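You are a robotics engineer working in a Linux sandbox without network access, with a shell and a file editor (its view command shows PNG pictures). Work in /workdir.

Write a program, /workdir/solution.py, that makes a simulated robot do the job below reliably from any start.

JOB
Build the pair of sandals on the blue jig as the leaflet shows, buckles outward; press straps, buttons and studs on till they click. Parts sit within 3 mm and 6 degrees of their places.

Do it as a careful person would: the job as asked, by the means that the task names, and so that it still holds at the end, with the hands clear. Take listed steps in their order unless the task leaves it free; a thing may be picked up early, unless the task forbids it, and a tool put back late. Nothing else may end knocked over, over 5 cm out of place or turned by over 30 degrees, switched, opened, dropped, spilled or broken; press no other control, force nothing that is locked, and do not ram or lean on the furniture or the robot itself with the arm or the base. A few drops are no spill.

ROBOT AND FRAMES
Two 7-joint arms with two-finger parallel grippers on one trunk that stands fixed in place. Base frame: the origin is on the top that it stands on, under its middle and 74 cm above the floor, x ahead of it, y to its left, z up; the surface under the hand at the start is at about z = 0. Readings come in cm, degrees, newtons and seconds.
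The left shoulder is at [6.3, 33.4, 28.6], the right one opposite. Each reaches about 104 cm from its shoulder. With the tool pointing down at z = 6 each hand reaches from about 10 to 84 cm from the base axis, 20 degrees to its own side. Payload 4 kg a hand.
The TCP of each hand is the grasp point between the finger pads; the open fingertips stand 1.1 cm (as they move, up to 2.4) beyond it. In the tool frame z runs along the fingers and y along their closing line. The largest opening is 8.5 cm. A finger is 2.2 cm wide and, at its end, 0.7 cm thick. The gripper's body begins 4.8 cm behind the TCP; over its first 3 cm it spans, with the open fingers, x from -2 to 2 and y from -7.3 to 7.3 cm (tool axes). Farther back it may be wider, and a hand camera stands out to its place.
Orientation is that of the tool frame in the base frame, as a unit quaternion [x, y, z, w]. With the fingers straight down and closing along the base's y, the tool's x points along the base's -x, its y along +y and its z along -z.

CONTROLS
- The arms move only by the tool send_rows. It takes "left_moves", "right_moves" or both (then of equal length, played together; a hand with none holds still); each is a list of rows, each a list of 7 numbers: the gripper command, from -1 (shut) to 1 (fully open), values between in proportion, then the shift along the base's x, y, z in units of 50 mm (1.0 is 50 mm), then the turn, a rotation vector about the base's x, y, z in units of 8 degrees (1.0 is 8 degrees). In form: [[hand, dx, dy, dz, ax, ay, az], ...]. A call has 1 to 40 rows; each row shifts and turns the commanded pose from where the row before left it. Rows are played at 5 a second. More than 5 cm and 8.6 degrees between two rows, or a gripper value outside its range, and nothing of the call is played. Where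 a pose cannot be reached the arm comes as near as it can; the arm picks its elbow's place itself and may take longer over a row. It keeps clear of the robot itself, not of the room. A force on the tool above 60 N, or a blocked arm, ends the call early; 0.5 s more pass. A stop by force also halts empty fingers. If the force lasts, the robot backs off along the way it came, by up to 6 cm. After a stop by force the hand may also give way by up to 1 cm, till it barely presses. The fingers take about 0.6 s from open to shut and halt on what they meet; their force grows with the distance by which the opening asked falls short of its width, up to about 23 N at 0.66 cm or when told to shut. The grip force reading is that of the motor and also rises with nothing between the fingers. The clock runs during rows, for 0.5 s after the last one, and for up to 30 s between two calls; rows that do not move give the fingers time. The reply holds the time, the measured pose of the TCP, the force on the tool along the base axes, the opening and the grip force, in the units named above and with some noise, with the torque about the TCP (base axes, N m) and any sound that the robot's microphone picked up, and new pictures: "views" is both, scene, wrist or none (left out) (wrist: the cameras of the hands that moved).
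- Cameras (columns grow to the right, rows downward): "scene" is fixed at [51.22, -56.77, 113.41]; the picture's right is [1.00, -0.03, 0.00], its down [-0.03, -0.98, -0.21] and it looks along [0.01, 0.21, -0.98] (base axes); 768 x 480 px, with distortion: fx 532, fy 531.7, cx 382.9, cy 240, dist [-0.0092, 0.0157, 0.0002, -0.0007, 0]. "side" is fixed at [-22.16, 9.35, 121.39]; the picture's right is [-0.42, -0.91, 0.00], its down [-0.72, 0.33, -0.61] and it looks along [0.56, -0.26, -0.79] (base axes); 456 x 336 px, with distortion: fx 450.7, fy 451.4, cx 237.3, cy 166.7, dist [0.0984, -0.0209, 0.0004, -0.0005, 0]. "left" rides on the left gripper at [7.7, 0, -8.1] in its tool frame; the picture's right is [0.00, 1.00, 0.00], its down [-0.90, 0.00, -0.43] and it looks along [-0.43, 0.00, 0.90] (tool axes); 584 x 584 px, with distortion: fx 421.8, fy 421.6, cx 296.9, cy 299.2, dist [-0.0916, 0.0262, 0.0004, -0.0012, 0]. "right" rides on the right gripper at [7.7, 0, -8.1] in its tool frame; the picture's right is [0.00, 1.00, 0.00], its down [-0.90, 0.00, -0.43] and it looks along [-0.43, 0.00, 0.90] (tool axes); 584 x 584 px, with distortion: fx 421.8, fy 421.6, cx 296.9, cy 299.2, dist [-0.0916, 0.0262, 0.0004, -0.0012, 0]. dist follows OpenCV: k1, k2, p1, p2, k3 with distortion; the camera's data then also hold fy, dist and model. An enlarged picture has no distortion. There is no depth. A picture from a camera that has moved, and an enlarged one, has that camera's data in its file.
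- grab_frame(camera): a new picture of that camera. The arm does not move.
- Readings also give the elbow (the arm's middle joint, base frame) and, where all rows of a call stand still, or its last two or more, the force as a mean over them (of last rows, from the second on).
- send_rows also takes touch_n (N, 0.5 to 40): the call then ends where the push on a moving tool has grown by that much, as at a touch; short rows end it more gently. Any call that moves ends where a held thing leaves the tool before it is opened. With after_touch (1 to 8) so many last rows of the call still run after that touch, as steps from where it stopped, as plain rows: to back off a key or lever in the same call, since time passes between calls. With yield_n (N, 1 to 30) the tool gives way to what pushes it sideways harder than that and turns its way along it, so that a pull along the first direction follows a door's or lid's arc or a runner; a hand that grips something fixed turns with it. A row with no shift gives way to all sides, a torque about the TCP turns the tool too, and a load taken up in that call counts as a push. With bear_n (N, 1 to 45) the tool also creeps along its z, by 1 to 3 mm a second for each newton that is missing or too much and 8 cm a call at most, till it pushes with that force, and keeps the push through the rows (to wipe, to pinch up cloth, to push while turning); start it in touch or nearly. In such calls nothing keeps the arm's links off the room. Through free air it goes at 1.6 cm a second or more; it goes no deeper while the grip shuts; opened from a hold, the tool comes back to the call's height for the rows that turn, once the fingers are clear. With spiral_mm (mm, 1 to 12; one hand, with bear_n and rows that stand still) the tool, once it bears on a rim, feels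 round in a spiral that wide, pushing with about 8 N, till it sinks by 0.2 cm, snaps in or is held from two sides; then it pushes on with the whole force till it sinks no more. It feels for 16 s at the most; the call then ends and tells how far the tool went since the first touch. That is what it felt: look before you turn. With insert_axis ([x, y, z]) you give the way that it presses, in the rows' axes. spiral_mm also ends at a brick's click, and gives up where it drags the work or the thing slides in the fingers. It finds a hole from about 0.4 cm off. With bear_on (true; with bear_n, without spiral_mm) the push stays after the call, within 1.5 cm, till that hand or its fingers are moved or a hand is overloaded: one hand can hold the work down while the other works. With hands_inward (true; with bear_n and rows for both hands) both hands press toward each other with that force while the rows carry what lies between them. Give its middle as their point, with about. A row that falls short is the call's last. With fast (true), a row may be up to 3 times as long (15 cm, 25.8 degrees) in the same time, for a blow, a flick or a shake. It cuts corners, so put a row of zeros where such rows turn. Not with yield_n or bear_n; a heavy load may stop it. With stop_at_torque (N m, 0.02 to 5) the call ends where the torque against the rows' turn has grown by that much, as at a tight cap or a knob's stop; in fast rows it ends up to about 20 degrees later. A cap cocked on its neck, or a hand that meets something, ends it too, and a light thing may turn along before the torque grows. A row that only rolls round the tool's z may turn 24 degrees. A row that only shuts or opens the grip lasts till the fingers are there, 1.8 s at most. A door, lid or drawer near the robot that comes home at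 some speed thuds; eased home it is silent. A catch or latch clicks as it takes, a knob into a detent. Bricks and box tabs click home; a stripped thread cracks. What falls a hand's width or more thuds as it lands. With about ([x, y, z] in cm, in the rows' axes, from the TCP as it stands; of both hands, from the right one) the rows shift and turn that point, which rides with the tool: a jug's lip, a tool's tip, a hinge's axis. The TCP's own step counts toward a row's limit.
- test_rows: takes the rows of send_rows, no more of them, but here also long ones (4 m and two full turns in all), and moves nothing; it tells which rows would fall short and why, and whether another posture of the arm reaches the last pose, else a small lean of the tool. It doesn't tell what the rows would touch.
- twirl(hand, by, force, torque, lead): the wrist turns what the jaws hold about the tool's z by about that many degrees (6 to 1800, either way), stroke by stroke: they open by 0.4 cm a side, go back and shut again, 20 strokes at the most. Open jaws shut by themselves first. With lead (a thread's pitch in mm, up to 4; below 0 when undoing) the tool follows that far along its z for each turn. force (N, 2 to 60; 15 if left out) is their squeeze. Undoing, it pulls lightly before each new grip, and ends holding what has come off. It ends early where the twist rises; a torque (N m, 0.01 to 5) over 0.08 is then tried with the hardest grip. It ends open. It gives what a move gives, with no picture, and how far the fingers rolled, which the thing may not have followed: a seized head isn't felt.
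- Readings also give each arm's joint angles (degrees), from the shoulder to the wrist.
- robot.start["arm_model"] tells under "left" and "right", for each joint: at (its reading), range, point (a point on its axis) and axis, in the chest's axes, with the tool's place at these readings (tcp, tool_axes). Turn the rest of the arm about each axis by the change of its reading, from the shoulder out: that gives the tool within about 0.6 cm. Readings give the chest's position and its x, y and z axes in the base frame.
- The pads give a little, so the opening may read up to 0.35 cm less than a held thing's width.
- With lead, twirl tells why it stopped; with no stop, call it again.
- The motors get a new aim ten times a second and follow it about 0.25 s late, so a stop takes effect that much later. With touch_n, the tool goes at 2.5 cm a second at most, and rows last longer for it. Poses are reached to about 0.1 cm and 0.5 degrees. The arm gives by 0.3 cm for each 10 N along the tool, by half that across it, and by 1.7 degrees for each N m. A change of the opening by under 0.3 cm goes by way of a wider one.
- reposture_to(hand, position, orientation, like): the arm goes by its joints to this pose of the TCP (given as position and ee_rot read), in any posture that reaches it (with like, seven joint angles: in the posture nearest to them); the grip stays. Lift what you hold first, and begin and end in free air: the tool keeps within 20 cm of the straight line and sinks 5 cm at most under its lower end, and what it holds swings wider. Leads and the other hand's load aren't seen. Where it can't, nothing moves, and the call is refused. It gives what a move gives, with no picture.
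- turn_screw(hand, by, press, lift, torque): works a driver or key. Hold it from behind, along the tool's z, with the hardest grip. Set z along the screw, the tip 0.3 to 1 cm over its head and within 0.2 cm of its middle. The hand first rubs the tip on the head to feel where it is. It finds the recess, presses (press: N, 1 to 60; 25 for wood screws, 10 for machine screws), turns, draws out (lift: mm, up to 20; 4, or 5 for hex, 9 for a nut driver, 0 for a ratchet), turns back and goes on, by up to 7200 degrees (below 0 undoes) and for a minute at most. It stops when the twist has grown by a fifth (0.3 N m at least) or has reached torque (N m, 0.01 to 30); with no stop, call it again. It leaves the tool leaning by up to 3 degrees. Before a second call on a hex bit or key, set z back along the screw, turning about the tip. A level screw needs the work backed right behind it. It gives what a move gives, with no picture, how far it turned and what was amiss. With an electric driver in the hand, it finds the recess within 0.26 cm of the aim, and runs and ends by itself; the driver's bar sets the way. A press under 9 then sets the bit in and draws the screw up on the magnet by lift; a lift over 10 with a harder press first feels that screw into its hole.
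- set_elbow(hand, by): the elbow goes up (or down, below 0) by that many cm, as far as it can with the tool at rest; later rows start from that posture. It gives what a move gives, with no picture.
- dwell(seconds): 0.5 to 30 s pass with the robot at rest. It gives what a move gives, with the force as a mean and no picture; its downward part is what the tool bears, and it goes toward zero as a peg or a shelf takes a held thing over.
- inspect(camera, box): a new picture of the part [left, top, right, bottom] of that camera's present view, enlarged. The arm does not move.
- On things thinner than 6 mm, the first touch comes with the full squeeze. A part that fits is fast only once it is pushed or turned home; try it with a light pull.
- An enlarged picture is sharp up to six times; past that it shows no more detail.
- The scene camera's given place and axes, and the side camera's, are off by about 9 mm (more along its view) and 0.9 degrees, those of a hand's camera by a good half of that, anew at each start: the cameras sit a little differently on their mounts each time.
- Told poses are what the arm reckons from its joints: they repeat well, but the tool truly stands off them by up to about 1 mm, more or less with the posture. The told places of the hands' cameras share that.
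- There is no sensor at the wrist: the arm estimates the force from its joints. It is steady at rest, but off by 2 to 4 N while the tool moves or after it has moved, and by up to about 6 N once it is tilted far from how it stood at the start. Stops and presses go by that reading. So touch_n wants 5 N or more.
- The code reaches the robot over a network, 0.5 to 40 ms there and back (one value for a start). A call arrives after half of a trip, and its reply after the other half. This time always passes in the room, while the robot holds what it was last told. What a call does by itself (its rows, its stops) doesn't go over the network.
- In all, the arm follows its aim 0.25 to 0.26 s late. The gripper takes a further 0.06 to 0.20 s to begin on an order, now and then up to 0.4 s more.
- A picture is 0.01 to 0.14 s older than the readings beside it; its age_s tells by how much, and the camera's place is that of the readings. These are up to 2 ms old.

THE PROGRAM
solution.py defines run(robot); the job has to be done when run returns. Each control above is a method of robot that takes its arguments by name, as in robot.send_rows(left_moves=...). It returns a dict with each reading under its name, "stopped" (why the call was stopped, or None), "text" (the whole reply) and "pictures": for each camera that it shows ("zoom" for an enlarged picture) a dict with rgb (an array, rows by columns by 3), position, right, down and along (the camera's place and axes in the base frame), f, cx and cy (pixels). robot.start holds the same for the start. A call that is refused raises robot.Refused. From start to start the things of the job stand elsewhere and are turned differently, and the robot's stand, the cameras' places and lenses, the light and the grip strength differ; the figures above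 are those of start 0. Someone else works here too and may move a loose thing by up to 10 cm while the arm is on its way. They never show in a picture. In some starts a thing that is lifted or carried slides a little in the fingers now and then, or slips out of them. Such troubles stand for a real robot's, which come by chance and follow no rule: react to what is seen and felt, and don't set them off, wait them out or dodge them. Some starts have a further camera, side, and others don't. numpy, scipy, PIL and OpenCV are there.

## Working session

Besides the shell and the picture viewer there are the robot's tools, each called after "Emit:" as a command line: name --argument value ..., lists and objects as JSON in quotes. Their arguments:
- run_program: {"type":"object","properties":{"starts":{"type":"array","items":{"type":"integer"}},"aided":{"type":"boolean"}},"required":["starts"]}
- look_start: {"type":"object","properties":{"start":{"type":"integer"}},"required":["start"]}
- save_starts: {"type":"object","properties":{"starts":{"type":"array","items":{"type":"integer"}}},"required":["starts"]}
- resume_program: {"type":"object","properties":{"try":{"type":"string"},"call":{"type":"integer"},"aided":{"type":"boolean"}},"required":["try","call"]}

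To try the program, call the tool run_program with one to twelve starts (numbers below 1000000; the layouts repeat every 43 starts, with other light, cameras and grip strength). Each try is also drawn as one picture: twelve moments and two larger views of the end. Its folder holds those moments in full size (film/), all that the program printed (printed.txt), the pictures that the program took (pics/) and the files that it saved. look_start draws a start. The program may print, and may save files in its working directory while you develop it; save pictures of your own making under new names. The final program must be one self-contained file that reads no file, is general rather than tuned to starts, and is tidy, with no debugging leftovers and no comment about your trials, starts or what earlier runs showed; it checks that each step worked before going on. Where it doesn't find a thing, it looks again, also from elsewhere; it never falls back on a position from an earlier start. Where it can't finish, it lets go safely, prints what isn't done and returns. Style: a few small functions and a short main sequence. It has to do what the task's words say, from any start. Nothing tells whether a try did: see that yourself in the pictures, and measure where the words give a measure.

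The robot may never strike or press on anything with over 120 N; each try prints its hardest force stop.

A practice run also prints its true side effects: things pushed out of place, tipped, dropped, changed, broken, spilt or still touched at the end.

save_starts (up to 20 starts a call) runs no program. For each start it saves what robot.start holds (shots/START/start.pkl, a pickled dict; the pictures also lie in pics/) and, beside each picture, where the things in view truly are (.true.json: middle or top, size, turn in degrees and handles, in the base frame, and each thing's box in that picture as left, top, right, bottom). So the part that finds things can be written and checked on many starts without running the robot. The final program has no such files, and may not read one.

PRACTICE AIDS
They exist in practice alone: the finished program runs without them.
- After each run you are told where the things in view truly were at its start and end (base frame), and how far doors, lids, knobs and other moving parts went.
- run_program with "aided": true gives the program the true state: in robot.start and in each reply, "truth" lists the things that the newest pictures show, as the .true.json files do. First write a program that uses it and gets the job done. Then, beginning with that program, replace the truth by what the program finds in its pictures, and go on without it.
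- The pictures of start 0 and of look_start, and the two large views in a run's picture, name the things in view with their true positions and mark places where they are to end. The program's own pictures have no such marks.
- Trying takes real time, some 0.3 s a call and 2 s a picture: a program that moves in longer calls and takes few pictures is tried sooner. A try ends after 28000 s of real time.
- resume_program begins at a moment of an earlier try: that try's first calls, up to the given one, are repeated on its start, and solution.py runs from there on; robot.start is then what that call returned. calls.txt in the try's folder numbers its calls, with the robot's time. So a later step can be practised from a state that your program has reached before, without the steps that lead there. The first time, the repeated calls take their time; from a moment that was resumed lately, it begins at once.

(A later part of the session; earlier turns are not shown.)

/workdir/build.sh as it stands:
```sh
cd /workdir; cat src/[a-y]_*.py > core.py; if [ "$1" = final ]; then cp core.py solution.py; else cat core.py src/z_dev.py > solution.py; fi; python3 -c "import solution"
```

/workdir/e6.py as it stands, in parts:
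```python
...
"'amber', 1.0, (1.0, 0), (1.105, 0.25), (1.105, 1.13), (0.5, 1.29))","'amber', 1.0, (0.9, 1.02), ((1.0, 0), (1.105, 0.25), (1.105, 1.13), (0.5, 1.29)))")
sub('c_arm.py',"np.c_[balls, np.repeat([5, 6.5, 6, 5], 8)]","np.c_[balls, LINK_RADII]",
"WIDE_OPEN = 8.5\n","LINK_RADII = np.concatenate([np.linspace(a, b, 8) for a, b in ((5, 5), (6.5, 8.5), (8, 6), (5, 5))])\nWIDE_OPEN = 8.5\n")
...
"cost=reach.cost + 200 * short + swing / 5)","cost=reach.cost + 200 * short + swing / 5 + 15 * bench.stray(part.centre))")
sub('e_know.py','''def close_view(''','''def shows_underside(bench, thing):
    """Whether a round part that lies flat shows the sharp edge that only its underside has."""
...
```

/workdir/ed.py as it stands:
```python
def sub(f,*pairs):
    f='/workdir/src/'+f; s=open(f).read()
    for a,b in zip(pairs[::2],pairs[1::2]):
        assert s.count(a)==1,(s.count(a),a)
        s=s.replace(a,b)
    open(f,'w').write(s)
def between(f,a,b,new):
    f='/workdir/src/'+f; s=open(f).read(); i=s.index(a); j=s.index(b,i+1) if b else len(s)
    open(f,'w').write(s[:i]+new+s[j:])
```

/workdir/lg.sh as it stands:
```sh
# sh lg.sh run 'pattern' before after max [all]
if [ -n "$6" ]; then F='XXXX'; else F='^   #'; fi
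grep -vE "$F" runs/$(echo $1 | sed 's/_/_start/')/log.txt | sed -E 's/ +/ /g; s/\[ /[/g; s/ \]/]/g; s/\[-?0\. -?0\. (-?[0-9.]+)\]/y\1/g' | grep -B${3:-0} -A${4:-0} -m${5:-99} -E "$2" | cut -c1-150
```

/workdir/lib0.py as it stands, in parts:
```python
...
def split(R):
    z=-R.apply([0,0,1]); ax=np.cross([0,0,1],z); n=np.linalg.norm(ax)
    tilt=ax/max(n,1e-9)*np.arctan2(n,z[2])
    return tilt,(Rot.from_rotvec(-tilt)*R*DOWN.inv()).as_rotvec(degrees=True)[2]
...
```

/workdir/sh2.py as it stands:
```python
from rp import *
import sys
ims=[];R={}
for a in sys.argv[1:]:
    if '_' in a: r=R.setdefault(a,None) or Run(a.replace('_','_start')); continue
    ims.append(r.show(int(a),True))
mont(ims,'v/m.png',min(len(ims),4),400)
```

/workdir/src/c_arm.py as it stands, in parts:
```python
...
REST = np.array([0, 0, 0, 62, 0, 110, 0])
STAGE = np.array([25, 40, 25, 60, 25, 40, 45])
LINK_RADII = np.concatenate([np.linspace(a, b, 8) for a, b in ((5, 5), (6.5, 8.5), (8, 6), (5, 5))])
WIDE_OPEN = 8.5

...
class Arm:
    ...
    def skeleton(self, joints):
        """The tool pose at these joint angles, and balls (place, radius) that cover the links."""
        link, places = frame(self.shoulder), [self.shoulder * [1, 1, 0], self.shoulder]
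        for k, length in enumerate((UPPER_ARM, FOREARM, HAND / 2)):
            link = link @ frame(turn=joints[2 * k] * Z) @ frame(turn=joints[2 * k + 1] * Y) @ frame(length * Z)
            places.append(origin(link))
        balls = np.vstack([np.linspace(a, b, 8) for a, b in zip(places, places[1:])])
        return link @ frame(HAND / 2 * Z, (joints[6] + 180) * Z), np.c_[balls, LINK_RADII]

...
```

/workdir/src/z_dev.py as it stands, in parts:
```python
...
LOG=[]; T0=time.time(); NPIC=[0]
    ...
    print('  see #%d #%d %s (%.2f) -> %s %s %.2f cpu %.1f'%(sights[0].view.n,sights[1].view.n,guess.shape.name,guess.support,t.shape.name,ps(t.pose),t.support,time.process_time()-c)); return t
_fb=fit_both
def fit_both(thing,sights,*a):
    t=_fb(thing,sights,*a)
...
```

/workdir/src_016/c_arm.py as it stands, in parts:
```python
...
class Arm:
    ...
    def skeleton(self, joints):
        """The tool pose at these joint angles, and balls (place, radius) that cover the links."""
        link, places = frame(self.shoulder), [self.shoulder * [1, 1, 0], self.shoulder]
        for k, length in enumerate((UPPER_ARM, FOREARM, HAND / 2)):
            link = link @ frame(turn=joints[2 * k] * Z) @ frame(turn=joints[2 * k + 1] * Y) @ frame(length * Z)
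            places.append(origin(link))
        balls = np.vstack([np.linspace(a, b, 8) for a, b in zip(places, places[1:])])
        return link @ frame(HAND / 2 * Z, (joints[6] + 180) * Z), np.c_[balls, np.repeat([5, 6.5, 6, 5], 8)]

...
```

```bash
cd /workdir && python3 - <<'EOF'
from ed import *
sub('e_know.py',"< 0.91","< 0.935")
sub('z_dev.py',"_fb=fit_both\n","""_su=shows_underside
def shows_underside(bench,t):
    u=_su(bench,t); T=[x['tilt'] for x in LOG[-1][2].get('truth') or [] if 'tilt' in x and norm(np.array(x.get('centre',[0,0,99]))-t.centre)<1]
    print('  FLIP #%d'%len(LOG),t.shape.name,u,T,'WRONG' if T and (T[0]>90)!=u else ''); return u
_fb=fit_both
""")
EOF
sh build.sh; (python3 mc.py 0 22 > o1.txt 2>&1 &) ; python3 mc.py 22 44 > o2.txt 2>&1; while pgrep -f mc.py >/dev/null; do sleep 3; done; cat o1.txt o2.txt | cut -c1-250
```

```text
9 59s rigmidstr R:r t0 c7+2,20s
27 32s grebut the right arm has no free ,the right arm has no free ,the right arm has no free ,r t10 c639+88
28 20s rigtoestr neither,FAIL [  3. -45.]; grebut neither,FAIL [  8. -44.]
39 51s righeestr R:l t30 c173+156,18s
```

```bash
cd /workdir && (python3 t34.py 1 > o1.txt 2>&1 &) ; python3 t34.py 2 > o2.txt 2>&1; while pgrep -f t34.py >/dev/null; do sleep 3; done; cat o1.txt o2.txt | cut -c1-170
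```

```text
14 heel cushion 90 4s l g2.2 t0>18 tip72 c1177+99 | r g2.2 t40>50 tip0 c247+316
15 heel cushion 180 12s r g2.2 t40>59 tip81 c1515+661 | r g2.2 t40>50 tip0 c253+330
24 right middle strap 90 1s r g0.4 t40>50 tip0 c598+466
28 left toe strap 90 1s l g7.1 t40>50 tip0 c235+280
8 right heel strap 90 3s r g5.4 t40>50 tip0 c234+279
24 right heel strap -90 4s r g5.4 t0>18 tip72 c1206+102 | r g5.4 t40>50 tip0 c287+275
2 right heel strap 180 9s r g5.4 t49>44 tip87 c1800+247 | r g5.4 t40>50 tip0 c227+280
0 large flower 180 6s r g3.4 t40>59 tip81 c1653+515 | r g3.4 t40>50 tip0 c357+504
24 small flower 180 6s l g2.4 t40>59 tip81 c1688+613 | r g2.4 t40>50 tip0 c363+514
9 yellow button 90 7s r g1.4 t0>18 tip72 c1166+110 | r g1.4 t40>50 tip0 c227+449
3 yellow button 180 3s l g1.4 t40>59 tip81 c1552+729 | r g1.4 t40>50 tip0 c224+404
13 left sole 180 5s r g6.1 t40>59 tip81 c1522+377 | r g6.1 t49>41 tip0 c278+239
27 right footbed 180 4s r g4.2 t40>59 tip81 c1528+381 | r g4.2 t40>50 tip0 c221+551
25 heel cushion 90 7s r g2.2 t0>18 tip72 c1182+106 | r g2.2 t40>50 tip0 c236+315
7 heel cushion 180 6s l g2.2 t40>59 tip81 c1525+571 | r g2.2 t40>50 tip0 c237+309
13 right middle strap 90 2s r g0.4 t40>50 tip0 c472+479
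2 left toe strap 90 3s r g7.1 t49>41 tip0 c273+237
29 right heel strap 90 3s r g5.4 t40>50 tip0 c231+288
5 right heel strap -90 4s r g5.4 t0>18 tip72 c1182+101 | l g5.4 t40>50 tip0 c353+284
6 right heel strap 180 0s NONE
19 large flower 180 5s r g3.4 t30>59 tip91 c1779+567 | r g3.4 t40>50 tip0 c355+506
22 small flower 180 3s l g2.4 t40>59 tip81 c1719+620 | r g2.4 t40>50 tip0 c358+488
12 yellow button 90 5s l g1.4 t20>38 tip72 c1381+201 | r g1.4 t40>50 tip0 c300+414
6 yellow button 180 4s r g1.4 t40>59 tip81 c1517+747 | r g1.4 t40>50 tip0 c245+403
18 left sole 180 5s r g6.1 t40>59 tip81 c1534+367 | r g6.1 t49>41 tip0 c265+415
11 right footbed 180 3s r g4.2 t40>59 tip81 c1528+374 | r g4.2 t40>50 tip0 c238+710
```

```bash
cd /workdir && python3 - <<'EOF'
from ed import *
sub('c_arm.py',"np.c_[balls, LINK_RADII]","np.c_[balls, np.repeat([5, 6.5, 6, 5], 8)]",
"LINK_RADII = np.concatenate([np.linspace(a, b, 8) for a, b in ((5, 5), (6.5, 8.5), (8, 6), (5, 5))])\n","",
"STAGE = np.array([25, 40, 25, 60, 25, 40, 45])\n","STAGE = np.array([25, 40, 25, 60, 20, 40, 45])      # how far the joints go at a time with a load\n")
EOF
sh build.sh; python3 mc.py 27 29 | cut -c1-200
```

```text
27 30s grebut the right arm has no free ,the right arm has no free ,r t10 c627+88
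28 24s rigtoestr R:r t58 c1979+80,R:l t21 c121+294; grebut neither,FAIL [  8. -44.]
```

Emit:
run_program --starts '[2,26,5,21,1,14,12,4,8,10,11,13]' --aided true

```text
start 2: the program ran to its end; ended at 1622 s after 908 calls; force stops 25, the hardest at 77 N; side effects: none; picture: runs/018_start2/film.png
truly, at the start (base frame, cm): left sandal sole middle [26.9, -31.4, 1.2], turned -165.0 degrees; left footbed middle [30.9, -7.1, 2.0], turned -58.0 degrees; heel cushion middle [30.2, 3.4, 0.6], turned -53.0 degrees; large flower middle [37.0, 6.3, 2.0], turned -51.0 degrees; small flower middle [33.2, 11.0, 2.0], turned -51.0 degrees; right sandal sole middle [65.6, -42.9, 1.2], turned -47.0 degrees; right footbed middle [73.4, -49.6, 2.0], turned -47.0 degrees; heel cushion middle [49.4, -45.5, 0.6], turned -36.0 degrees; large flower middle [85.9, -43.8, 2.0], turned -23.0 degrees; small flower middle [91.4, -46.2, 2.0], turned -23.0 degrees; left toe strap middle [51.0, 4.0, 3.1], turned -127.0 degrees; left middle strap middle [45.4, -8.0, 3.4], turned 42.0 degrees; left heel strap middle [38.6, -16.7, 2.6], turned -179.0 degrees; flower button middle [20.5, 6.3, 0.6], turned 87.0 degrees; strap stud middle [57.0, -0.9, 0.6], turned -161.0 degrees; right toe strap middle [95.5, -37.0, 3.1], turned 145.0 degrees
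truly, at the end (base frame, cm): left sandal sole middle [49.4, -23.2, 2.2], turned -45.0 degrees; left footbed middle [49.3, -23.2, 3.0], turned -45.0 degrees; heel cushion middle [45.2, -27.3, 2.7], turned -104.0 degrees; large flower middle [52.3, -20.4, 6.4], turned -105.0 degrees; small flower middle [33.2, 11.0, 2.0], turned -51.0 degrees; right sandal sole middle [58.1, -32.0, 2.2], turned -46.0 degrees; right footbed middle [58.1, -31.9, 3.0], turned -46.0 degrees; heel cushion middle [53.9, -36.0, 2.7], turned -22.0 degrees; large flower middle [61.1, -29.1, 6.4], turned 14.0 degrees; small flower middle [86.9, -47.1, 1.1], turned -28.0 degrees; left toe strap middle [52.2, -20.2, 4.7], turned -45.0 degrees; left middle strap middle [48.8, -23.6, 5.0], turned -46.0 degrees; left heel strap middle [44.8, -27.6, 4.2], turned -45.0 degrees; strap stud middle [48.8, -23.6, 8.3], turned -176.0 degrees; right toe strap middle [61.2, -29.2, 4.7], turned -45.0 degrees; right middle strap middle [57.8, -32.6, 5.0], turned -46.0 degrees
Not done (dev): ['small flower', 'small flower'] 
Setback: the yellow button is no longer where it was.
Not done (dev): ['yellow button'] the yellow button is nowhere to be seen
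Both sandals are built.
END sim 1622 real 2321 cpu 193 pics 282

start 26: the program ran to its end; ended at 2456 s after 1319 calls; force stops 0; side effects: none; picture: runs/018_start26/film.png
truly, at the start (base frame, cm): left sandal sole middle [46.0, 15.1, 1.2], turned 94.0 degrees; left footbed middle [32.6, 25.3, 2.0], turned -90.0 degrees; heel cushion middle [32.3, 44.6, 0.6], turned -163.0 degrees; large flower middle [50.2, 25.1, 2.0], turned -110.0 degrees; small flower middle [52.2, 30.7, 2.0], turned -110.0 degrees; right sandal sole middle [32.8, -18.9, 1.2], turned 90.0 degrees; right footbed middle [22.8, -33.9, 2.0], turned -117.0 degrees; heel cushion middle [55.1, -41.4, 0.6], turned 4.0 degrees; large flower middle [42.9, -34.5, 2.0], turned -95.0 degrees; small flower middle [42.4, -40.5, 2.0], turned -95.0 degrees; left toe strap middle [17.3, 37.1, 3.1], turned -112.0 degrees; left middle strap middle [26.8, 40.5, 3.4], turned -53.0 degrees; left heel strap middle [9.4, 9.5, 2.6], turned 29.0 degrees; flower button middle [14.1, -2.7, 0.6], turned 180.0 degrees; strap stud middle [44.0, 31.1, 0.6], turned 17.0 degrees; right toe strap middle [64.6, -32.5, 3.1], turned -66.0 degrees
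truly, at the end (base frame, cm): left sandal sole middle [33.7, 3.7, 2.2], turned -90.0 degrees; left footbed middle [33.8, 3.8, 3.0], turned -90.0 degrees; heel cushion middle [27.9, 3.7, 2.7], turned 143.0 degrees; large flower middle [37.9, 3.7, 6.4], turned -151.0 degrees; small flower middle [37.9, 3.7, 6.9], turned -151.0 degrees; right sandal sole middle [33.6, -8.6, 2.2], turned -90.0 degrees; right footbed middle [33.7, -8.7, 3.0], turned -90.0 degrees; heel cushion middle [27.8, -8.6, 2.7], turned 31.0 degrees; large flower middle [37.8, -8.7, 6.4], turned -30.0 degrees; small flower middle [37.8, -8.6, 6.9], turned -30.0 degrees; left toe strap middle [37.8, 3.8, 4.7], turned -90.0 degrees; left middle strap middle [33.0, 3.9, 5.0], turned -90.0 degrees; left heel strap middle [27.4, 3.9, 4.2], turned -90.0 degrees; flower button middle [37.8, 3.7, 7.8], turned 90.0 degrees; strap stud middle [33.0, 3.8, 8.3], turned -72.0 degrees; right toe strap middle [37.7, -8.8, 4.7], turned -90.0 degrees
Setback: the green button is no longer where it was.
Traceback (most recent call last):
END sim 2456 real 3341 cpu 284 pics 351

start 5: the program ran to its end; ended at 2449 s after 1363 calls; force stops 0; side effects: none; picture: runs/018_start5/film.png
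truly, at the start (base frame, cm): left sandal sole middle [27.7, -9.1, 1.2], turned 139.0 degrees; left footbed middle [25.2, 1.8, 2.0], turned -48.0 degrees; heel cushion middle [21.4, 15.8, 0.6], turned -107.0 degrees; large flower middle [32.5, 12.4, 2.0], turned -53.0 degrees; small flower middle [28.9, 17.2, 2.0], turned -53.0 degrees; right sandal sole middle [55.5, -32.2, 1.2], turned -46.0 degrees; right footbed middle [59.7, -43.3, 2.0], turned -55.0 degrees; heel cushion middle [70.5, -15.9, 0.6], turned 105.0 degrees; large flower middle [74.7, -29.0, 2.0], turned -23.0 degrees; small flower middle [80.2, -31.3, 2.0], turned -23.0 degrees; left toe strap middle [18.6, 24.6, 3.1], turned -22.0 degrees; left middle strap middle [12.7, 2.9, 3.4], turned -135.0 degrees; left heel strap middle [40.0, 22.2, 2.6], turned 12.0 degrees; flower button middle [8.6, 13.6, 0.6], turned 162.0 degrees; strap stud middle [40.8, 13.5, 0.6], turned 109.0 degrees; right toe strap middle [59.4, -15.5, 3.1], turned -42.0 degrees
truly, at the end (base frame, cm): left sandal sole middle [38.9, -12.4, 2.2], turned -45.0 degrees; left footbed middle [38.9, -12.4, 3.0], turned -45.0 degrees; heel cushion middle [34.8, -16.6, 2.7], turned -119.0 degrees; large flower middle [41.8, -9.5, 6.4], turned 15.0 degrees; small flower middle [41.7, -9.6, 6.9], turned -106.0 degrees; right sandal sole middle [47.5, -21.3, 2.2], turned -46.0 degrees; right footbed middle [47.6, -21.3, 3.0], turned -47.0 degrees; heel cushion middle [43.4, -25.4, 2.7], turned 95.0 degrees; large flower middle [50.4, -18.5, 6.4], turned 73.0 degrees; left toe strap middle [41.7, -9.4, 4.7], turned -45.0 degrees; left middle strap middle [38.3, -12.8, 5.0], turned -45.0 degrees; left heel strap middle [34.3, -16.8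, 4.2], turned -45.0 degrees; flower button middle [41.8, -9.5, 7.8], turned 174.0 degrees; strap stud middle [38.4, -12.9, 8.3], turned 65.0 degrees; right toe strap middle [50.6, -18.5, 4.7], turned -47.0 degrees; right middle strap middle [47.2, -21.9, 5.0], turned -46.0 degrees
Setback: the fingers missed the large flower.
Setback: the fingers missed the large flower.
Setback: the large flower is no longer where it was.
Traceback (most recent call last):
END sim 2449 real 3381 cpu 242 pics 328

start 21: the program ran to its end; ended at 2258 s after 1206 calls; force stops 0; side effects: none; picture: runs/018_start21/film.png
truly, at the start (base frame, cm): left sandal sole middle [15.6, -17.6, 1.2], turned -63.0 degrees; left footbed middle [32.0, -3.0, 2.0], turned -81.0 degrees; heel cushion middle [39.6, 11.8, 0.6], turned -4.0 degrees; large flower middle [48.7, -4.8, 2.0], turned -97.0 degrees; small flower middle [49.5, 1.2, 2.0], turned -97.0 degrees; right sandal sole middle [32.1, -52.2, 1.2], turned -85.0 degrees; right footbed middle [27.9, -65.8, 2.0], turned -76.0 degrees; heel cushion middle [34.2, -73.6, 0.6], turned -94.0 degrees; large flower middle [51.8, -63.3, 2.0], turned -91.0 degrees; small flower middle [51.7, -69.3, 2.0], turned -91.0 degrees; left toe strap middle [12.1, -2.8, 3.1], turned 5.0 degrees; left middle strap middle [33.9, 9.5, 3.4], turned 51.0 degrees; left heel strap middle [12.8, 10.0, 2.6], turned 151.0 degrees; flower button middle [57.3, -3.5, 0.6], turned -34.0 degrees; strap stud middle [44.5, -12.1, 0.6], turned -149.0 degrees; right toe strap middle [47.7, -50.3, 3.1], turned 178.0 degrees
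truly, at the end (base frame, cm): left sandal sole middle [33.6, -26.3, 2.2], turned -89.0 degrees; left footbed middle [33.6, -26.3, 3.0], turned -89.0 degrees; heel cushion middle [27.8, -26.3, 2.7], turned -49.0 degrees; large flower middle [37.8, -26.3, 6.4], turned -30.0 degrees; small flower middle [37.7, -26.2, 6.9], turned -150.0 degrees; right sandal sole middle [33.5, -38.7, 2.2], turned -90.0 degrees; right footbed middle [33.5, -38.7, 3.0], turned -91.0 degrees; heel cushion middle [27.7, -38.6, 2.7], turned 180.0 degrees; large flower middle [37.5, -38.6, 6.4], turned -30.0 degrees; small flower middle [37.6, -38.7, 6.9], turned -151.0 degrees; left toe strap middle [37.7, -26.1, 4.7], turned -90.0 degrees; left middle strap middle [32.9, -26.1, 5.0], turned -90.0 degrees; left heel strap middle [27.3, -26.2, 4.2], turned -88.0 degrees; flower button middle [37.7, -26.2, 7.8], turned 2.0 degrees; strap stud middle [32.9, -26.2, 8.3], turned 122.0 degrees; right toe strap middle [37.6, -38.8, 4.7], turned -90.0 degrees
Setback: the left heel strap is no longer where it was.
Setback: the large flower is no longer where it was.
Both sandals are built.
END sim 2258 real 3055 cpu 231 pics 308

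start 1: the program ran to its end; ended at 2427 s after 1293 calls; force stops 0; side effects: none; picture: runs/018_start1/film.png
truly, at the start (base frame, cm): left sandal sole middle [38.2, -14.0, 1.2], turned -42.0 degrees; left footbed middle [31.1, -4.2, 2.0], turned -66.0 degrees; heel cushion middle [67.4, -12.3, 0.6], turned 165.0 degrees; large flower middle [39.4, 7.7, 2.0], turned -45.0 degrees; small flower middle [35.1, 11.9, 2.0], turned -45.0 degrees; right sandal sole middle [47.1, -50.0, 1.2], turned 50.0 degrees; right footbed middle [77.1, -51.5, 2.0], turned -50.0 degrees; heel cushion middle [68.7, -22.5, 0.6], turned -75.0 degrees; large flower middle [89.0, -40.4, 2.0], turned -7.0 degrees; small flower middle [95.0, -41.1, 2.0], turned -7.0 degrees; left toe strap middle [20.8, -35.6, 3.1], turned -2.0 degrees; left middle strap middle [15.7, -10.7, 3.4], turned 82.0 degrees; left heel strap middle [34.7, -37.8, 2.6], turned 100.0 degrees; flower button middle [55.6, -0.7, 0.6], turned -140.0 degrees; strap stud middle [50.0, 3.1, 0.6], turned -64.0 degrees; right toe strap middle [76.8, -26.3, 3.1], turned 96.0 degrees
truly, at the end (base frame, cm): left sandal sole middle [49.3, -23.2, 2.2], turned -45.0 degrees; left footbed middle [49.3, -23.2, 3.0], turned -45.0 degrees; heel cushion middle [45.1, -27.4, 2.7], turned 124.0 degrees; large flower middle [52.3, -20.3, 6.4], turned -105.0 degrees; small flower middle [35.1, 11.9, 2.0], turned -45.0 degrees; right sandal sole middle [58.2, -31.9, 2.2], turned -44.0 degrees; right footbed middle [58.2, -31.8, 3.0], turned -44.0 degrees; heel cushion middle [58.5, -24.0, 1.6], turned -87.0 degrees; large flower middle [61.1, -29.0, 6.4], turned 16.0 degrees; small flower middle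 [91.0, -45.6, 0.3], turned 117.0 degrees; left toe strap middle [52.2, -20.2, 4.7], turned -45.0 degrees; left middle strap middle [48.7, -23.6, 5.0], turned -46.0 degrees; left heel strap middle [44.8, -27.6, 4.2], turned -45.0 degrees; flower button middle [52.3, -20.3, 7.8], turned 12.0 degrees; strap stud middle [38.6, -50.5, 0.6], turned -65.0 degrees; right toe strap middle [61.2, -29.0, 4.7], turned -44.0 degrees
Setback: neither hand can get at the small flower.
Setback: neither hand can get at the small flower.
Not done (dev): ['small flower', 'small flower'] 
Traceback (most recent call last):
END sim 2428 real 3329 cpu 392 pics 356

start 14: the program ran to its end; ended at 2215 s after 1163 calls; force stops 0; side effects: none; picture: runs/018_start14/film.png
truly, at the start (base frame, cm): left sandal sole middle [26.9, 16.9, 1.2], turned 87.0 degrees; left footbed middle [33.7, 26.6, 2.0], turned -88.0 degrees; heel cushion middle [17.2, 2.3, 0.6], turned -26.0 degrees; large flower middle [37.4, 34.4, 2.0], turned -109.0 degrees; small flower middle [39.4, 40.1, 2.0], turned -109.0 degrees; right sandal sole middle [33.0, -21.3, 1.2], turned -94.0 degrees; right footbed middle [34.4, -31.1, 2.0], turned -92.0 degrees; heel cushion middle [31.3, -40.1, 0.6], turned 13.0 degrees; large flower middle [46.8, -34.8, 2.0], turned -92.0 degrees; small flower middle [46.6, -40.8, 2.0], turned -92.0 degrees; left toe strap middle [49.2, 25.2, 3.1], turned -179.0 degrees; left middle strap middle [49.4, 15.9, 3.4], turned -27.0 degrees; left heel strap middle [29.0, 38.9, 2.6], turned -7.0 degrees; flower button middle [4.2, 15.7, 0.6], turned 73.0 degrees; strap stud middle [52.3, -7.8, 0.6], turned -62.0 degrees; right toe strap middle [10.8, -41.0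, 3.1], turned -170.0 degrees
truly, at the end (base frame, cm): left sandal sole middle [33.7, 3.7, 2.2], turned -89.0 degrees; left footbed middle [33.7, 3.7, 3.0], turned -89.0 degrees; heel cushion middle [27.9, 3.7, 2.7], turned -24.0 degrees; large flower middle [51.8, 11.4, 0.2], turned -63.0 degrees; small flower middle [37.8, 3.7, 6.4], turned -150.0 degrees; right sandal sole middle [33.6, -8.7, 2.2], turned -90.0 degrees; right footbed middle [33.6, -8.7, 3.0], turned -90.0 degrees; heel cushion middle [27.7, -8.6, 2.7], turned 43.0 degrees; large flower middle [37.8, -8.7, 6.4], turned -30.0 degrees; small flower middle [40.3, -47.1, 0.3], turned -94.0 degrees; left toe strap middle [37.9, 3.9, 4.7], turned -90.0 degrees; left middle strap middle [33.1, 3.9, 5.0], turned -90.0 degrees; left heel strap middle [27.4, 3.8, 4.2], turned -89.0 degrees; flower button middle [37.9, 3.8, 7.8], turned -130.0 degrees; strap stud middle [33.1, 3.8, 8.3], turned -61.0 degrees; right toe strap middle [37.8, -8.8, 4.7], turned -90.0 degrees
Setback: neither hand can get at the small flower.
Setback: neither hand can get at the small flower.
Not done (dev): ['small flower'] 
Both sandals are built.
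END sim 2215 real 2990 cpu 336 pics 359

start 12: the program ran to its end; ended at 1448 s after 783 calls; force stops 0; side effects: none; picture: runs/018_start12/film.png
truly, at the start (base frame, cm): left sandal sole middle [23.4, -34.1, 1.2], turned 161.0 degrees; left footbed middle [30.0, -1.8, 2.0], turned -49.0 degrees; heel cushion middle [50.6, -2.4, 0.6], turned 12.0 degrees; large flower middle [26.6, 12.3, 2.0], turned -10.0 degrees; small flower middle [20.7, 13.3, 2.0], turned -10.0 degrees; right sandal sole middle [57.3, -36.7, 1.2], turned -44.0 degrees; right footbed middle [66.0, -41.4, 2.0], turned -48.0 degrees; heel cushion middle [89.0, -22.8, 0.6], turned 55.0 degrees; large flower middle [76.3, -32.6, 2.0], turned -48.0 degrees; small flower middle [80.3, -37.1, 2.0], turned -48.0 degrees; left toe strap middle [36.8, 21.0, 3.1], turned 90.0 degrees; left middle strap middle [47.8, 2.9, 3.4], turned -168.0 degrees; left heel strap middle [14.8, 2.8, 2.6], turned -34.0 degrees; flower button middle [39.0, 14.2, 0.6], turned -80.0 degrees; strap stud middle [38.0, -8.1, 0.6], turned 9.0 degrees; right toe strap middle [56.6, -52.1, 3.1], turned -18.0 degrees
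truly, at the end (base frame, cm): left sandal sole middle [42.3, -16.0, 2.2], turned -44.0 degrees; left footbed middle [42.3, -16.0, 3.0], turned -45.0 degrees; heel cushion middle [38.2, -20.1, 2.7], turned -4.0 degrees; large flower middle [45.2, -13.0, 6.4], turned -45.0 degrees; small flower middle [54.1, -22.0, 6.9], turned 135.0 degrees; right sandal sole middle [51.0, -24.9, 2.2], turned -45.0 degrees; right footbed middle [51.0, -24.9, 3.0], turned -45.0 degrees; heel cushion middle [46.9, -28.9, 2.7], turned 101.0 degrees; large flower middle [53.9, -22.0, 6.4], turned 15.0 degrees; small flower middle [45.2, -13.0, 6.9], turned 15.0 degrees; left toe strap middle [45.1, -12.9, 4.7], turned -45.0 degrees; left middle strap middle [41.7, -16.3, 5.0], turned -44.0 degrees; left heel strap middle [37.8, -20.4, 4.2], turned -44.0 degrees; flower button middle [45.2, -13.0, 7.8], turned -119.0 degrees; strap stud middle [41.8, -16.4, 8.3], turned -41.0 degrees; right toe strap middle [54.1, -22.0, 4.7], turned -45.0 degrees
Setback: neither hand can get at the right middle strap.
Setback: neither hand can get at the right middle strap.
Not done (dev): ['right middle strap'] 
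Both sandals are built.
END sim 1448 real 2044 cpu 179 pics 225

start 4: the program ran to its end; ended at 1699 s after 952 calls; force stops 0; side effects: none; picture: runs/018_start4/film.png
truly, at the start (base frame, cm): left sandal sole middle [30.9, -2.7, 1.2], turned 131.0 degrees; left footbed middle [17.6, -1.9, 2.0], turned -45.0 degrees; heel cushion middle [45.0, -4.4, 0.6], turned -142.0 degrees; large flower middle [32.2, 12.0, 2.0], turned -73.0 degrees; small flower middle [30.5, 17.7, 2.0], turned -73.0 degrees; right sandal sole middle [48.2, -37.4, 1.2], turned 137.0 degrees; right footbed middle [56.5, -42.3, 2.0], turned -44.0 degrees; heel cushion middle [37.8, -48.1, 0.6], turned -114.0 degrees; large flower middle [66.4, -30.9, 2.0], turned -32.0 degrees; small flower middle [71.5, -34.1, 2.0], turned -32.0 degrees; left toe strap middle [18.0, 23.5, 3.1], turned 66.0 degrees; left middle strap middle [18.0, -15.4, 3.4], turned -44.0 degrees; left heel strap middle [21.4, 11.9, 2.6], turned 120.0 degrees; flower button middle [45.5, 0.8, 0.6], turned 13.0 degrees; strap stud middle [8.7, 4.2, 0.6], turned -9.0 degrees; right toe strap middle [63.8, -47.2, 3.1], turned -35.0 degrees
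truly, at the end (base frame, cm): left sandal sole middle [35.3, -16.2, 2.2], turned -45.0 degrees; left footbed middle [35.3, -16.1, 3.0], turned -44.0 degrees; heel cushion middle [31.2, -20.3, 2.7], turned -131.0 degrees; large flower middle [38.2, -13.3, 6.4], turned -104.0 degrees; small flower middle [38.2, -13.3, 6.9], turned 16.0 degrees; right sandal sole middle [44.1, -24.8, 2.2], turned -46.0 degrees; right footbed middle [44.1, -24.8, 3.0], turned -45.0 degrees; heel cushion middle [40.0, -28.9, 2.7], turned -98.0 degrees; large flower middle [47.0, -22.0, 6.4], turned 14.0 degrees; small flower middle [47.0, -21.9, 6.9], turned 14.0 degrees; left toe strap middle [38.1, -13.1, 4.7], turned -45.0 degrees; left middle strap middle [34.7, -16.5, 5.0], turned -45.0 degrees; left heel strap middle [30.7, -20.5, 4.2], turned -45.0 degrees; flower button middle [38.2, -13.2, 7.8], turned 5.0 degrees; strap stud middle [34.8, -16.6, 8.3], turned 160.0 degrees; right toe strap middle [47.1, -22.0, 4.7], turned -45.0 degrees
Both sandals are built.
END sim 1699 real 2460 cpu 170 pics 261

start 8: the program ran to its end; ended at 2124 s after 1187 calls; force stops 0; side effects: none; picture: runs/018_start8/film.png
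truly, at the start (base frame, cm): left sandal sole middle [31.7, -8.5, 1.2], turned -45.0 degrees; left footbed middle [24.6, -0.7, 2.0], turned -48.0 degrees; heel cushion middle [40.0, 6.1, 0.6], turned -24.0 degrees; large flower middle [30.2, 11.3, 2.0], turned -48.0 degrees; small flower middle [26.2, 15.7, 2.0], turned -48.0 degrees; right sandal sole middle [58.8, -36.9, 1.2], turned -45.0 degrees; right footbed middle [65.3, -42.5, 2.0], turned -45.0 degrees; heel cushion middle [69.8, -17.3, 0.6], turned 76.0 degrees; large flower middle [81.3, -29.5, 2.0], turned -53.0 degrees; small flower middle [84.9, -34.3, 2.0], turned -53.0 degrees; left toe strap middle [38.7, 15.3, 3.1], turned 14.0 degrees; left middle strap middle [17.1, -18.2, 3.4], turned 131.0 degrees; left heel strap middle [15.0, 1.7, 2.6], turned -160.0 degrees; flower button middle [45.0, -1.5, 0.6], turned -88.0 degrees; strap stud middle [67.0, -27.3, 0.6], turned 129.0 degrees; right toe strap middle [68.6, -53.6, 3.1], turned 169.0 degrees
truly, at the end (base frame, cm): left sandal sole middle [42.4, -16.0, 2.2], turned -45.0 degrees; left footbed middle [42.4, -15.9, 3.0], turned -45.0 degrees; heel cushion middle [38.2, -20.1, 2.7], turned -41.0 degrees; large flower middle [45.2, -13.0, 6.4], turned -46.0 degrees; small flower middle [45.3, -13.0, 6.9], turned -105.0 degrees; right sandal sole middle [51.1, -24.8, 2.2], turned -46.0 degrees; right footbed middle [51.1, -24.8, 3.0], turned -46.0 degrees; heel cushion middle [46.9, -28.8, 2.7], turned 89.0 degrees; large flower middle [54.0, -21.9, 6.4], turned -46.0 degrees; small flower middle [54.0, -21.8, 6.9], turned 74.0 degrees; left toe strap middle [45.2, -13.0, 4.7], turned -45.0 degrees; left middle strap middle [41.8,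 -16.3, 5.0], turned -45.0 degrees; left heel strap middle [37.8, -20.3, 4.2], turned -45.0 degrees; flower button middle [48.5, -5.0, 0.7], turned -161.0 degrees; strap stud middle [41.8, -16.4, 8.3], turned 112.0 degrees; right toe strap middle [54.1, -22.0, 4.7], turned -46.0 degrees
Setback: the fingers missed the yellow button.
Setback: neither hand can get at the yellow button.
Not done (dev): ['yellow button'] 
Both sandals are built.
END sim 2124 real 2878 cpu 234 pics 304

start 10: the program ran to its end; ended at 1446 s after 815 calls; force stops 0; side effects: none; picture: runs/018_start10/film.png
truly, at the start (base frame, cm): left sandal sole middle [25.3, -31.3, 1.2], turned -4.0 degrees; left footbed middle [18.5, -9.2, 2.0], turned -72.0 degrees; large flower middle [24.2, 6.2, 2.0], turned -27.0 degrees; small flower middle [18.8, 8.9, 2.0], turned -27.0 degrees; right sandal sole middle [62.7, -29.8, 1.2], turned 140.0 degrees; right footbed middle [64.5, -41.3, 2.0], turned -44.0 degrees; heel cushion middle [72.7, -17.4, 0.6], turned -155.0 degrees; large flower middle [77.6, -35.1, 2.0], turned -38.0 degrees; small flower middle [82.3, -38.8, 2.0], turned -38.0 degrees; left toe strap middle [37.9, 6.7, 3.1], turned 109.0 degrees; left middle strap middle [44.8, 0.4, 3.4], turned -60.0 degrees; left heel strap middle [48.2, 28.6, 2.6], turned -57.0 degrees; flower button middle [24.7, 25.5, 0.6], turned 68.0 degrees; strap stud middle [64.7, -9.7, 0.6], turned 28.0 degrees; right toe strap middle [87.7, -21.8, 3.1], turned 94.0 degrees; right middle strap middle [34.8, -44.8, 3.4], turned 150.0 degrees
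truly, at the end (base frame, cm): left sandal sole middle [42.4, -16.0, 2.2], turned -45.0 degrees; left footbed middle [42.4, -16.0, 3.0], turned -45.0 degrees; heel cushion middle [38.3, -20.1, 2.7], turned -138.0 degrees; large flower middle [49.3, 8.0, 0.3], turned 84.0 degrees; small flower middle [45.4, -13.1, 6.9], turned -45.0 degrees; right sandal sole middle [51.1, -24.8, 2.2], turned -46.0 degrees; right footbed middle [51.1, -24.8, 3.0], turned -45.0 degrees; heel cushion middle [46.9, -28.9, 2.7], turned 157.0 degrees; large flower middle [45.4, -13.1, 6.4], turned -46.0 degrees; small flower middle [82.3, -38.8, 2.0], turned -38.0 degrees; left toe strap middle [45.3, -13.0, 4.7], turned -45.0 degrees; left middle strap middle [41.8, -16.4, 5.0], turned -45.0 degrees; left heel strap middle [37.9, -20.4, 4.2], turned -45.0 degrees; flower button middle [45.3, -13.1, 7.8], turned 8.0 degrees; strap stud middle [41.9, -16.5, 8.3], turned 8.0 degrees; right toe strap middle [88.4, -0.9, 1.7], turned 44.0 degrees
Not done (dev): ['right toe strap'] the right toe strap is nowhere to be seen
Both sandals are built.
END sim 1446 real 2054 cpu 129 pics 219

start 11: the program ran to its end; ended at 50 s after 28 calls; force stops 0; side effects: none; picture: runs/018_start11/film.png
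truly, at the start (base frame, cm): left sandal sole middle [30.9, 17.3, 1.2], turned -90.0 degrees; left footbed middle [27.6, 27.2, 2.0], turned -91.0 degrees; heel cushion middle [49.4, 5.1, 0.6], turned -27.0 degrees; large flower middle [41.8, 32.5, 2.0], turned -87.0 degrees; small flower middle [41.5, 38.5, 2.0], turned -87.0 degrees; right sandal sole middle [10.5, -9.4, 1.2], turned -5.0 degrees; right footbed middle [38.3, -21.2, 2.0], turned -78.0 degrees; heel cushion middle [52.1, -0.2, 0.6], turned -164.0 degrees; large flower middle [39.4, -31.6, 2.0], turned -75.0 degrees; small flower middle [40.9, -37.4, 2.0], turned -75.0 degrees; left toe strap middle [1.6, 12.6, 3.1], turned -31.0 degrees; left middle strap middle [30.0, 39.3, 3.4], turned -63.0 degrees; left heel strap middle [50.1, 13.0, 2.6], turned -164.0 degrees; flower button middle [49.6, -13.5, 0.6], turned 8.0 degrees; strap stud middle [56.7, 29.1, 0.6], turned 134.0 degrees; right toe strap middle [58.2, -37.1, 3.1], turned 123.0 degrees
truly, at the end (base frame, cm): left sandal sole middle [30.9, 17.3, 1.2], turned -90.0 degrees; left footbed middle [27.6, 27.2, 2.0], turned -91.0 degrees; heel cushion middle [49.4, 5.1, 0.6], turned -27.0 degrees; large flower middle [41.8, 32.5, 2.0], turned -87.0 degrees; small flower middle [41.5, 38.5, 2.0], turned -87.0 degrees; right sandal sole middle [10.5, -9.4, 1.2], turned -5.0 degrees; right footbed middle [38.3, -21.2, 2.0], turned -78.0 degrees; heel cushion middle [52.1, -0.2, 0.6], turned -164.0 degrees; large flower middle [39.4, -31.6, 2.0], turned -75.0 degrees; small flower middle [40.9, -37.4, 2.0], turned -75.0 degrees; left toe strap middle [1.6, 12.6, 3.1], turned -31.0 degrees; left middle strap middle [30.0, 39.3, 3.4],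 turned -63.0 degrees; left heel strap middle [50.1, 13.0, 2.6], turned -164.0 degrees; flower button middle [49.6, -13.5, 0.6], turned 8.0 degrees; strap stud middle [56.7, 29.1, 0.6], turned 134.0 degrees; right toe strap middle [58.2, -37.1, 3.1], turned 123.0 degrees
Not done, since the left camera cannot make out the jig. Still to be mounted: all parts.
END sim 50 real 72 cpu 4 pics 13

start 13: the program ran to its end; ended at 2482 s after 1299 calls; force stops 0; side effects: sd bloom l on the floor; picture: runs/018_start13/film.png
truly, at the start (base frame, cm): left sandal sole middle [24.2, -28.3, 1.2], turned -20.0 degrees; left footbed middle [28.2, -0.8, 2.0], turned -37.0 degrees; heel cushion middle [16.2, -13.0, 0.6], turned -151.0 degrees; large flower middle [46.9, 4.4, 2.0], turned -25.0 degrees; small flower middle [41.5, 7.0, 2.0], turned -25.0 degrees; right sandal sole middle [48.8, -41.1, 1.2], turned 131.0 degrees; right footbed middle [63.1, -42.7, 2.0], turned -50.0 degrees; heel cushion middle [51.3, -3.0, 0.6], turned -64.0 degrees; large flower middle [73.7, -31.4, 2.0], turned -23.0 degrees; small flower middle [79.2, -33.8, 2.0], turned -23.0 degrees; left toe strap middle [39.7, -6.9, 3.1], turned 58.0 degrees; left middle strap middle [7.2, -6.1, 3.4], turned 18.0 degrees; left heel strap middle [24.6, 24.4, 2.6], turned -65.0 degrees; flower button middle [60.7, -10.0, 0.6], turned -134.0 degrees; strap stud middle [34.3, -11.2, 0.6], turned -107.0 degrees; right toe strap middle [69.0, -53.8, 3.1], turned 17.0 degrees
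truly, at the end (base frame, cm): left sandal sole middle [42.3, -16.1, 2.2], turned -44.0 degrees; left footbed middle [42.3, -16.1, 3.0], turned -44.0 degrees; heel cushion middle [47.0, -28.9, 2.7], turned 141.0 degrees; large flower middle [45.2, -13.1, 6.4], turned -44.0 degrees; small flower middle [-4.7, 57.2, -73.7], turned 57.0 degrees; right sandal sole middle [51.1, -24.8, 2.2], turned -45.0 degrees; right footbed middle [51.2, -24.8, 3.0], turned -45.0 degrees; heel cushion middle [38.2, -20.2, 2.7], turned -82.0 degrees; large flower middle [54.0, -21.9, 6.4], turned -165.0 degrees; small flower middle [54.0, -21.9, 6.9], turned -45.0 degrees; left toe strap middle [45.1, -13.0, 4.7], turned -44.0 degrees; left middle strap middle [41.7, -16.4, 5.0], turned -45.0 degrees; left heel strap middle [37.8, -20.5, 4.2], turned -44.0 degrees; flower button middle [45.2, -13.1, 7.8], turned -154.0 degrees; strap stud middle [56.6, -5.3, 0.6], turned -75.0 degrees; right toe strap middle [54.1, -22.0, 4.7], turned -45.0 degrees
Setback: the fingers missed the left heel strap.
Not done (dev): ['small flower'] the small flower is nowhere to be seen
Setback: neither hand can get at the green button.
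Traceback (most recent call last):
END sim 2482 real 3380 cpu 343 pics 321
```

```bash
cd /workdir; cat > ev.py <<'EOF'
import re,sys,glob
def ab(n): return ''.join(w[:3] for w in n.split())
for d in sorted(glob.glob('runs/%s*'%sys.argv[1].replace('_','_start'))):
    G=[]; 
    for l in open(d+'/log.txt'):
        m=re.match(r'(NO)?PLAN ([a-z ]+?) \[(.*?)\] \[(.*?)\]',l)
        if m:
            import numpy as np
            r=np.radians(np.array(m[4].split(),float)); ln=round(np.degrees(np.arccos(np.cos(r[0])*np.cos(r[1]))))
            if not G or G[-1][0]!=ab(m[2]) or G[-1][-1]=='ok': G.append([ab(m[2])])
            G[-1].append(('NO' if m[1] else 'R' if 'RELAY' in l else 'H')+(str(ln) if ln else ''))
        elif G:
            for k,v in (('! DROP','d'),('slipped','S'),('missed','M'),('no longer','G'),('no free way','W'),('finds no way','W'),('met some','MET'),('leant','LEANT'),('does not','X'),('no room','NR'),('WRONG','WRONG'),('Not done','FAIL'),('PRESS AG','PA'),('Traceback','TIME'),(' MISS #','m'),(' OK #','ok')):
                if k in l: G[-1].append(v)
    print(d[14:],'; '.join(' '.join(g).replace('d S','D') for g in G if g[1:] not in(['H','ok'],['R','H','ok'])))
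EOF
python3 ev.py 018; sh lg.sh 018_11 'fit' 0 0 14 | tail -12; python3 sh2.py 018_11 $(grep -oE 'fit #[0-9]+' runs/018_start11/log.txt | tr -d 'fit# ' | uniq | head -4)
```

```text
1 heecus H D H ok FAIL; rigtoestr H D R90 R91 R91 R91; rigtoestr R118 D R118 R90 H ok; smaflo R D NO NO NO FAIL; yelbut H D; yelbut H D R92 H ok; yelstu H D R180 R179 R179 R179 R179 R179 R179 R179 R179 R180 TIME
10 lefmidstr H D R92 H ok; leftoestr H D; rigtoestr H D; leftoestr R90 H ok FAIL; larflo H D H m m m m m m m ok; grestu H D R179 R177 R178 R91 H ok
11 
12 rigmidstr R D NO90 NO90 NO90 FAIL; rigtoestr H D; leftoestr H D R90 H ok; rigtoestr R91 D R89 H ok; smaflo H D R178 R90 H ok
13 lefheestr H D; righeestr H D R90 R90 H ok; lefheestr R86 M R81 M R88 D R180 R90 H ok; lefmidstr H D R90 R86 H ok; larflo H D R177 R90 H ok; smaflo H D R H ok FAIL; grebut H D NO95 R93 H ok; yelstu H D R180 R179 R179 R178 R179 R178 R179 R179 R178 R179 TIME
14 righeestr H D R83 H ok; larflo H D R177 R90 R177 FAIL; smaflo H D NO178 NO179 NO179 FAIL; yelbut H D R177 R177 H ok
2 lefsol H S R11 H ok; rigfoo H D H ok; leftoestr H D R90 H ok; larflo R D R18 H ok; smaflo R D NO NO NO FAIL; yelbut H G FAIL; grestu H D H ok
21 lefsol H D H S R11 H ok; heecus H D H ok; lefheestr H G R H ok; lefmidstr H D H ok; leftoestr R H S; leftoestr R90 D R91 R91 R90 R90 H ok; larflo H D H ok; larflo R177 G R178 R90 H ok; grebut H S R177 R172 R176 R124 R89 H ok; yelstu H D; yelstu R90 H ok
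26 lefsol H S H D H ok; rigsol H S R12 H ok; rigfoo H S H D H ok; leffoo H D H ok; lefmidstr H D; lefmidstr R90 H ok; yelbut H D; grebut H G H ok; yelbut H D R180 R90 H ok; grestu H D R180 R178 R178 R179 R179 R180 R179 R178 R179 TIME
4 righeestr R D; righeestr R81 R90 R90 H ok; rigmidstr H D H ok; smaflo H D H ok; yelbut H D R93 R90 H ok; grebut H D R92 H ok; yelstu H D R179; yelstu R179 R91 H ok
5 rigfoo H S H ok; rigtoestr H D R71 H ok; larflo H D R178 M H ok; larflo R178 M R178 G R178 LEANT R178 R90 H ok; yelbut H D R180 R92 H ok; grestu H D R179 R179 R178 R178 R176 R179 R177 R179 R180 S R180 R179 R178 R179 R178 TIME
8 lefheestr H D; lefheestr R90 R90 H ok; lefmidstr H D R90 R90 H ok; smaflo R D R179 M R179 R180 R90 R180 R90 R180 R179 R179 R90 H ok; yelbut H D; grebut H D R91 H ok; yelbut NO117 R117 M NO120 NO117 FAIL; yelstu H D H ok
 fit #17 calibrate jig [-0.11 0.14 0.1] y0.1 0.19
 fit #17 calibrate jig [-0.01 0.04 -0.02] [-0.1 -0.3 -0.1] 0.23
 fit #19 calibrate jig [-0.17 -0.01 0.15] y-0.1 0.18
 fit #19 calibrate jig [0.01 0.04 -0.01] [-0.1 0.3 0.] 0.23
 fit #21 calibrate jig [-0.13 0.01 0.31] y0.4 0.12
 fit #21 calibrate jig [0.04 -0.04 -0.08] [1.1 0.4 -0.2] 0.15
 fit #23 calibrate jig [-0.23 -0.14 0.19] y-0.4 0.10
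 fit #23 calibrate jig [-0.04 -0.04 -0.07] [1. 0.1 -0.1] 0.17
 fit #25 calibrate jig [-0.36 0.21 -0.04] y0. 0.21
 fit #25 calibrate jig [-0.03 0.02 0.] [0.3 -0. 0.1] 0.25
 fit #27 calibrate jig [0.06 0.13 -0.17] y0.7 0.15
 fit #27 calibrate jig [0.02 0.08 0.13] [0.2 1.2 -0.5] 0.19
```

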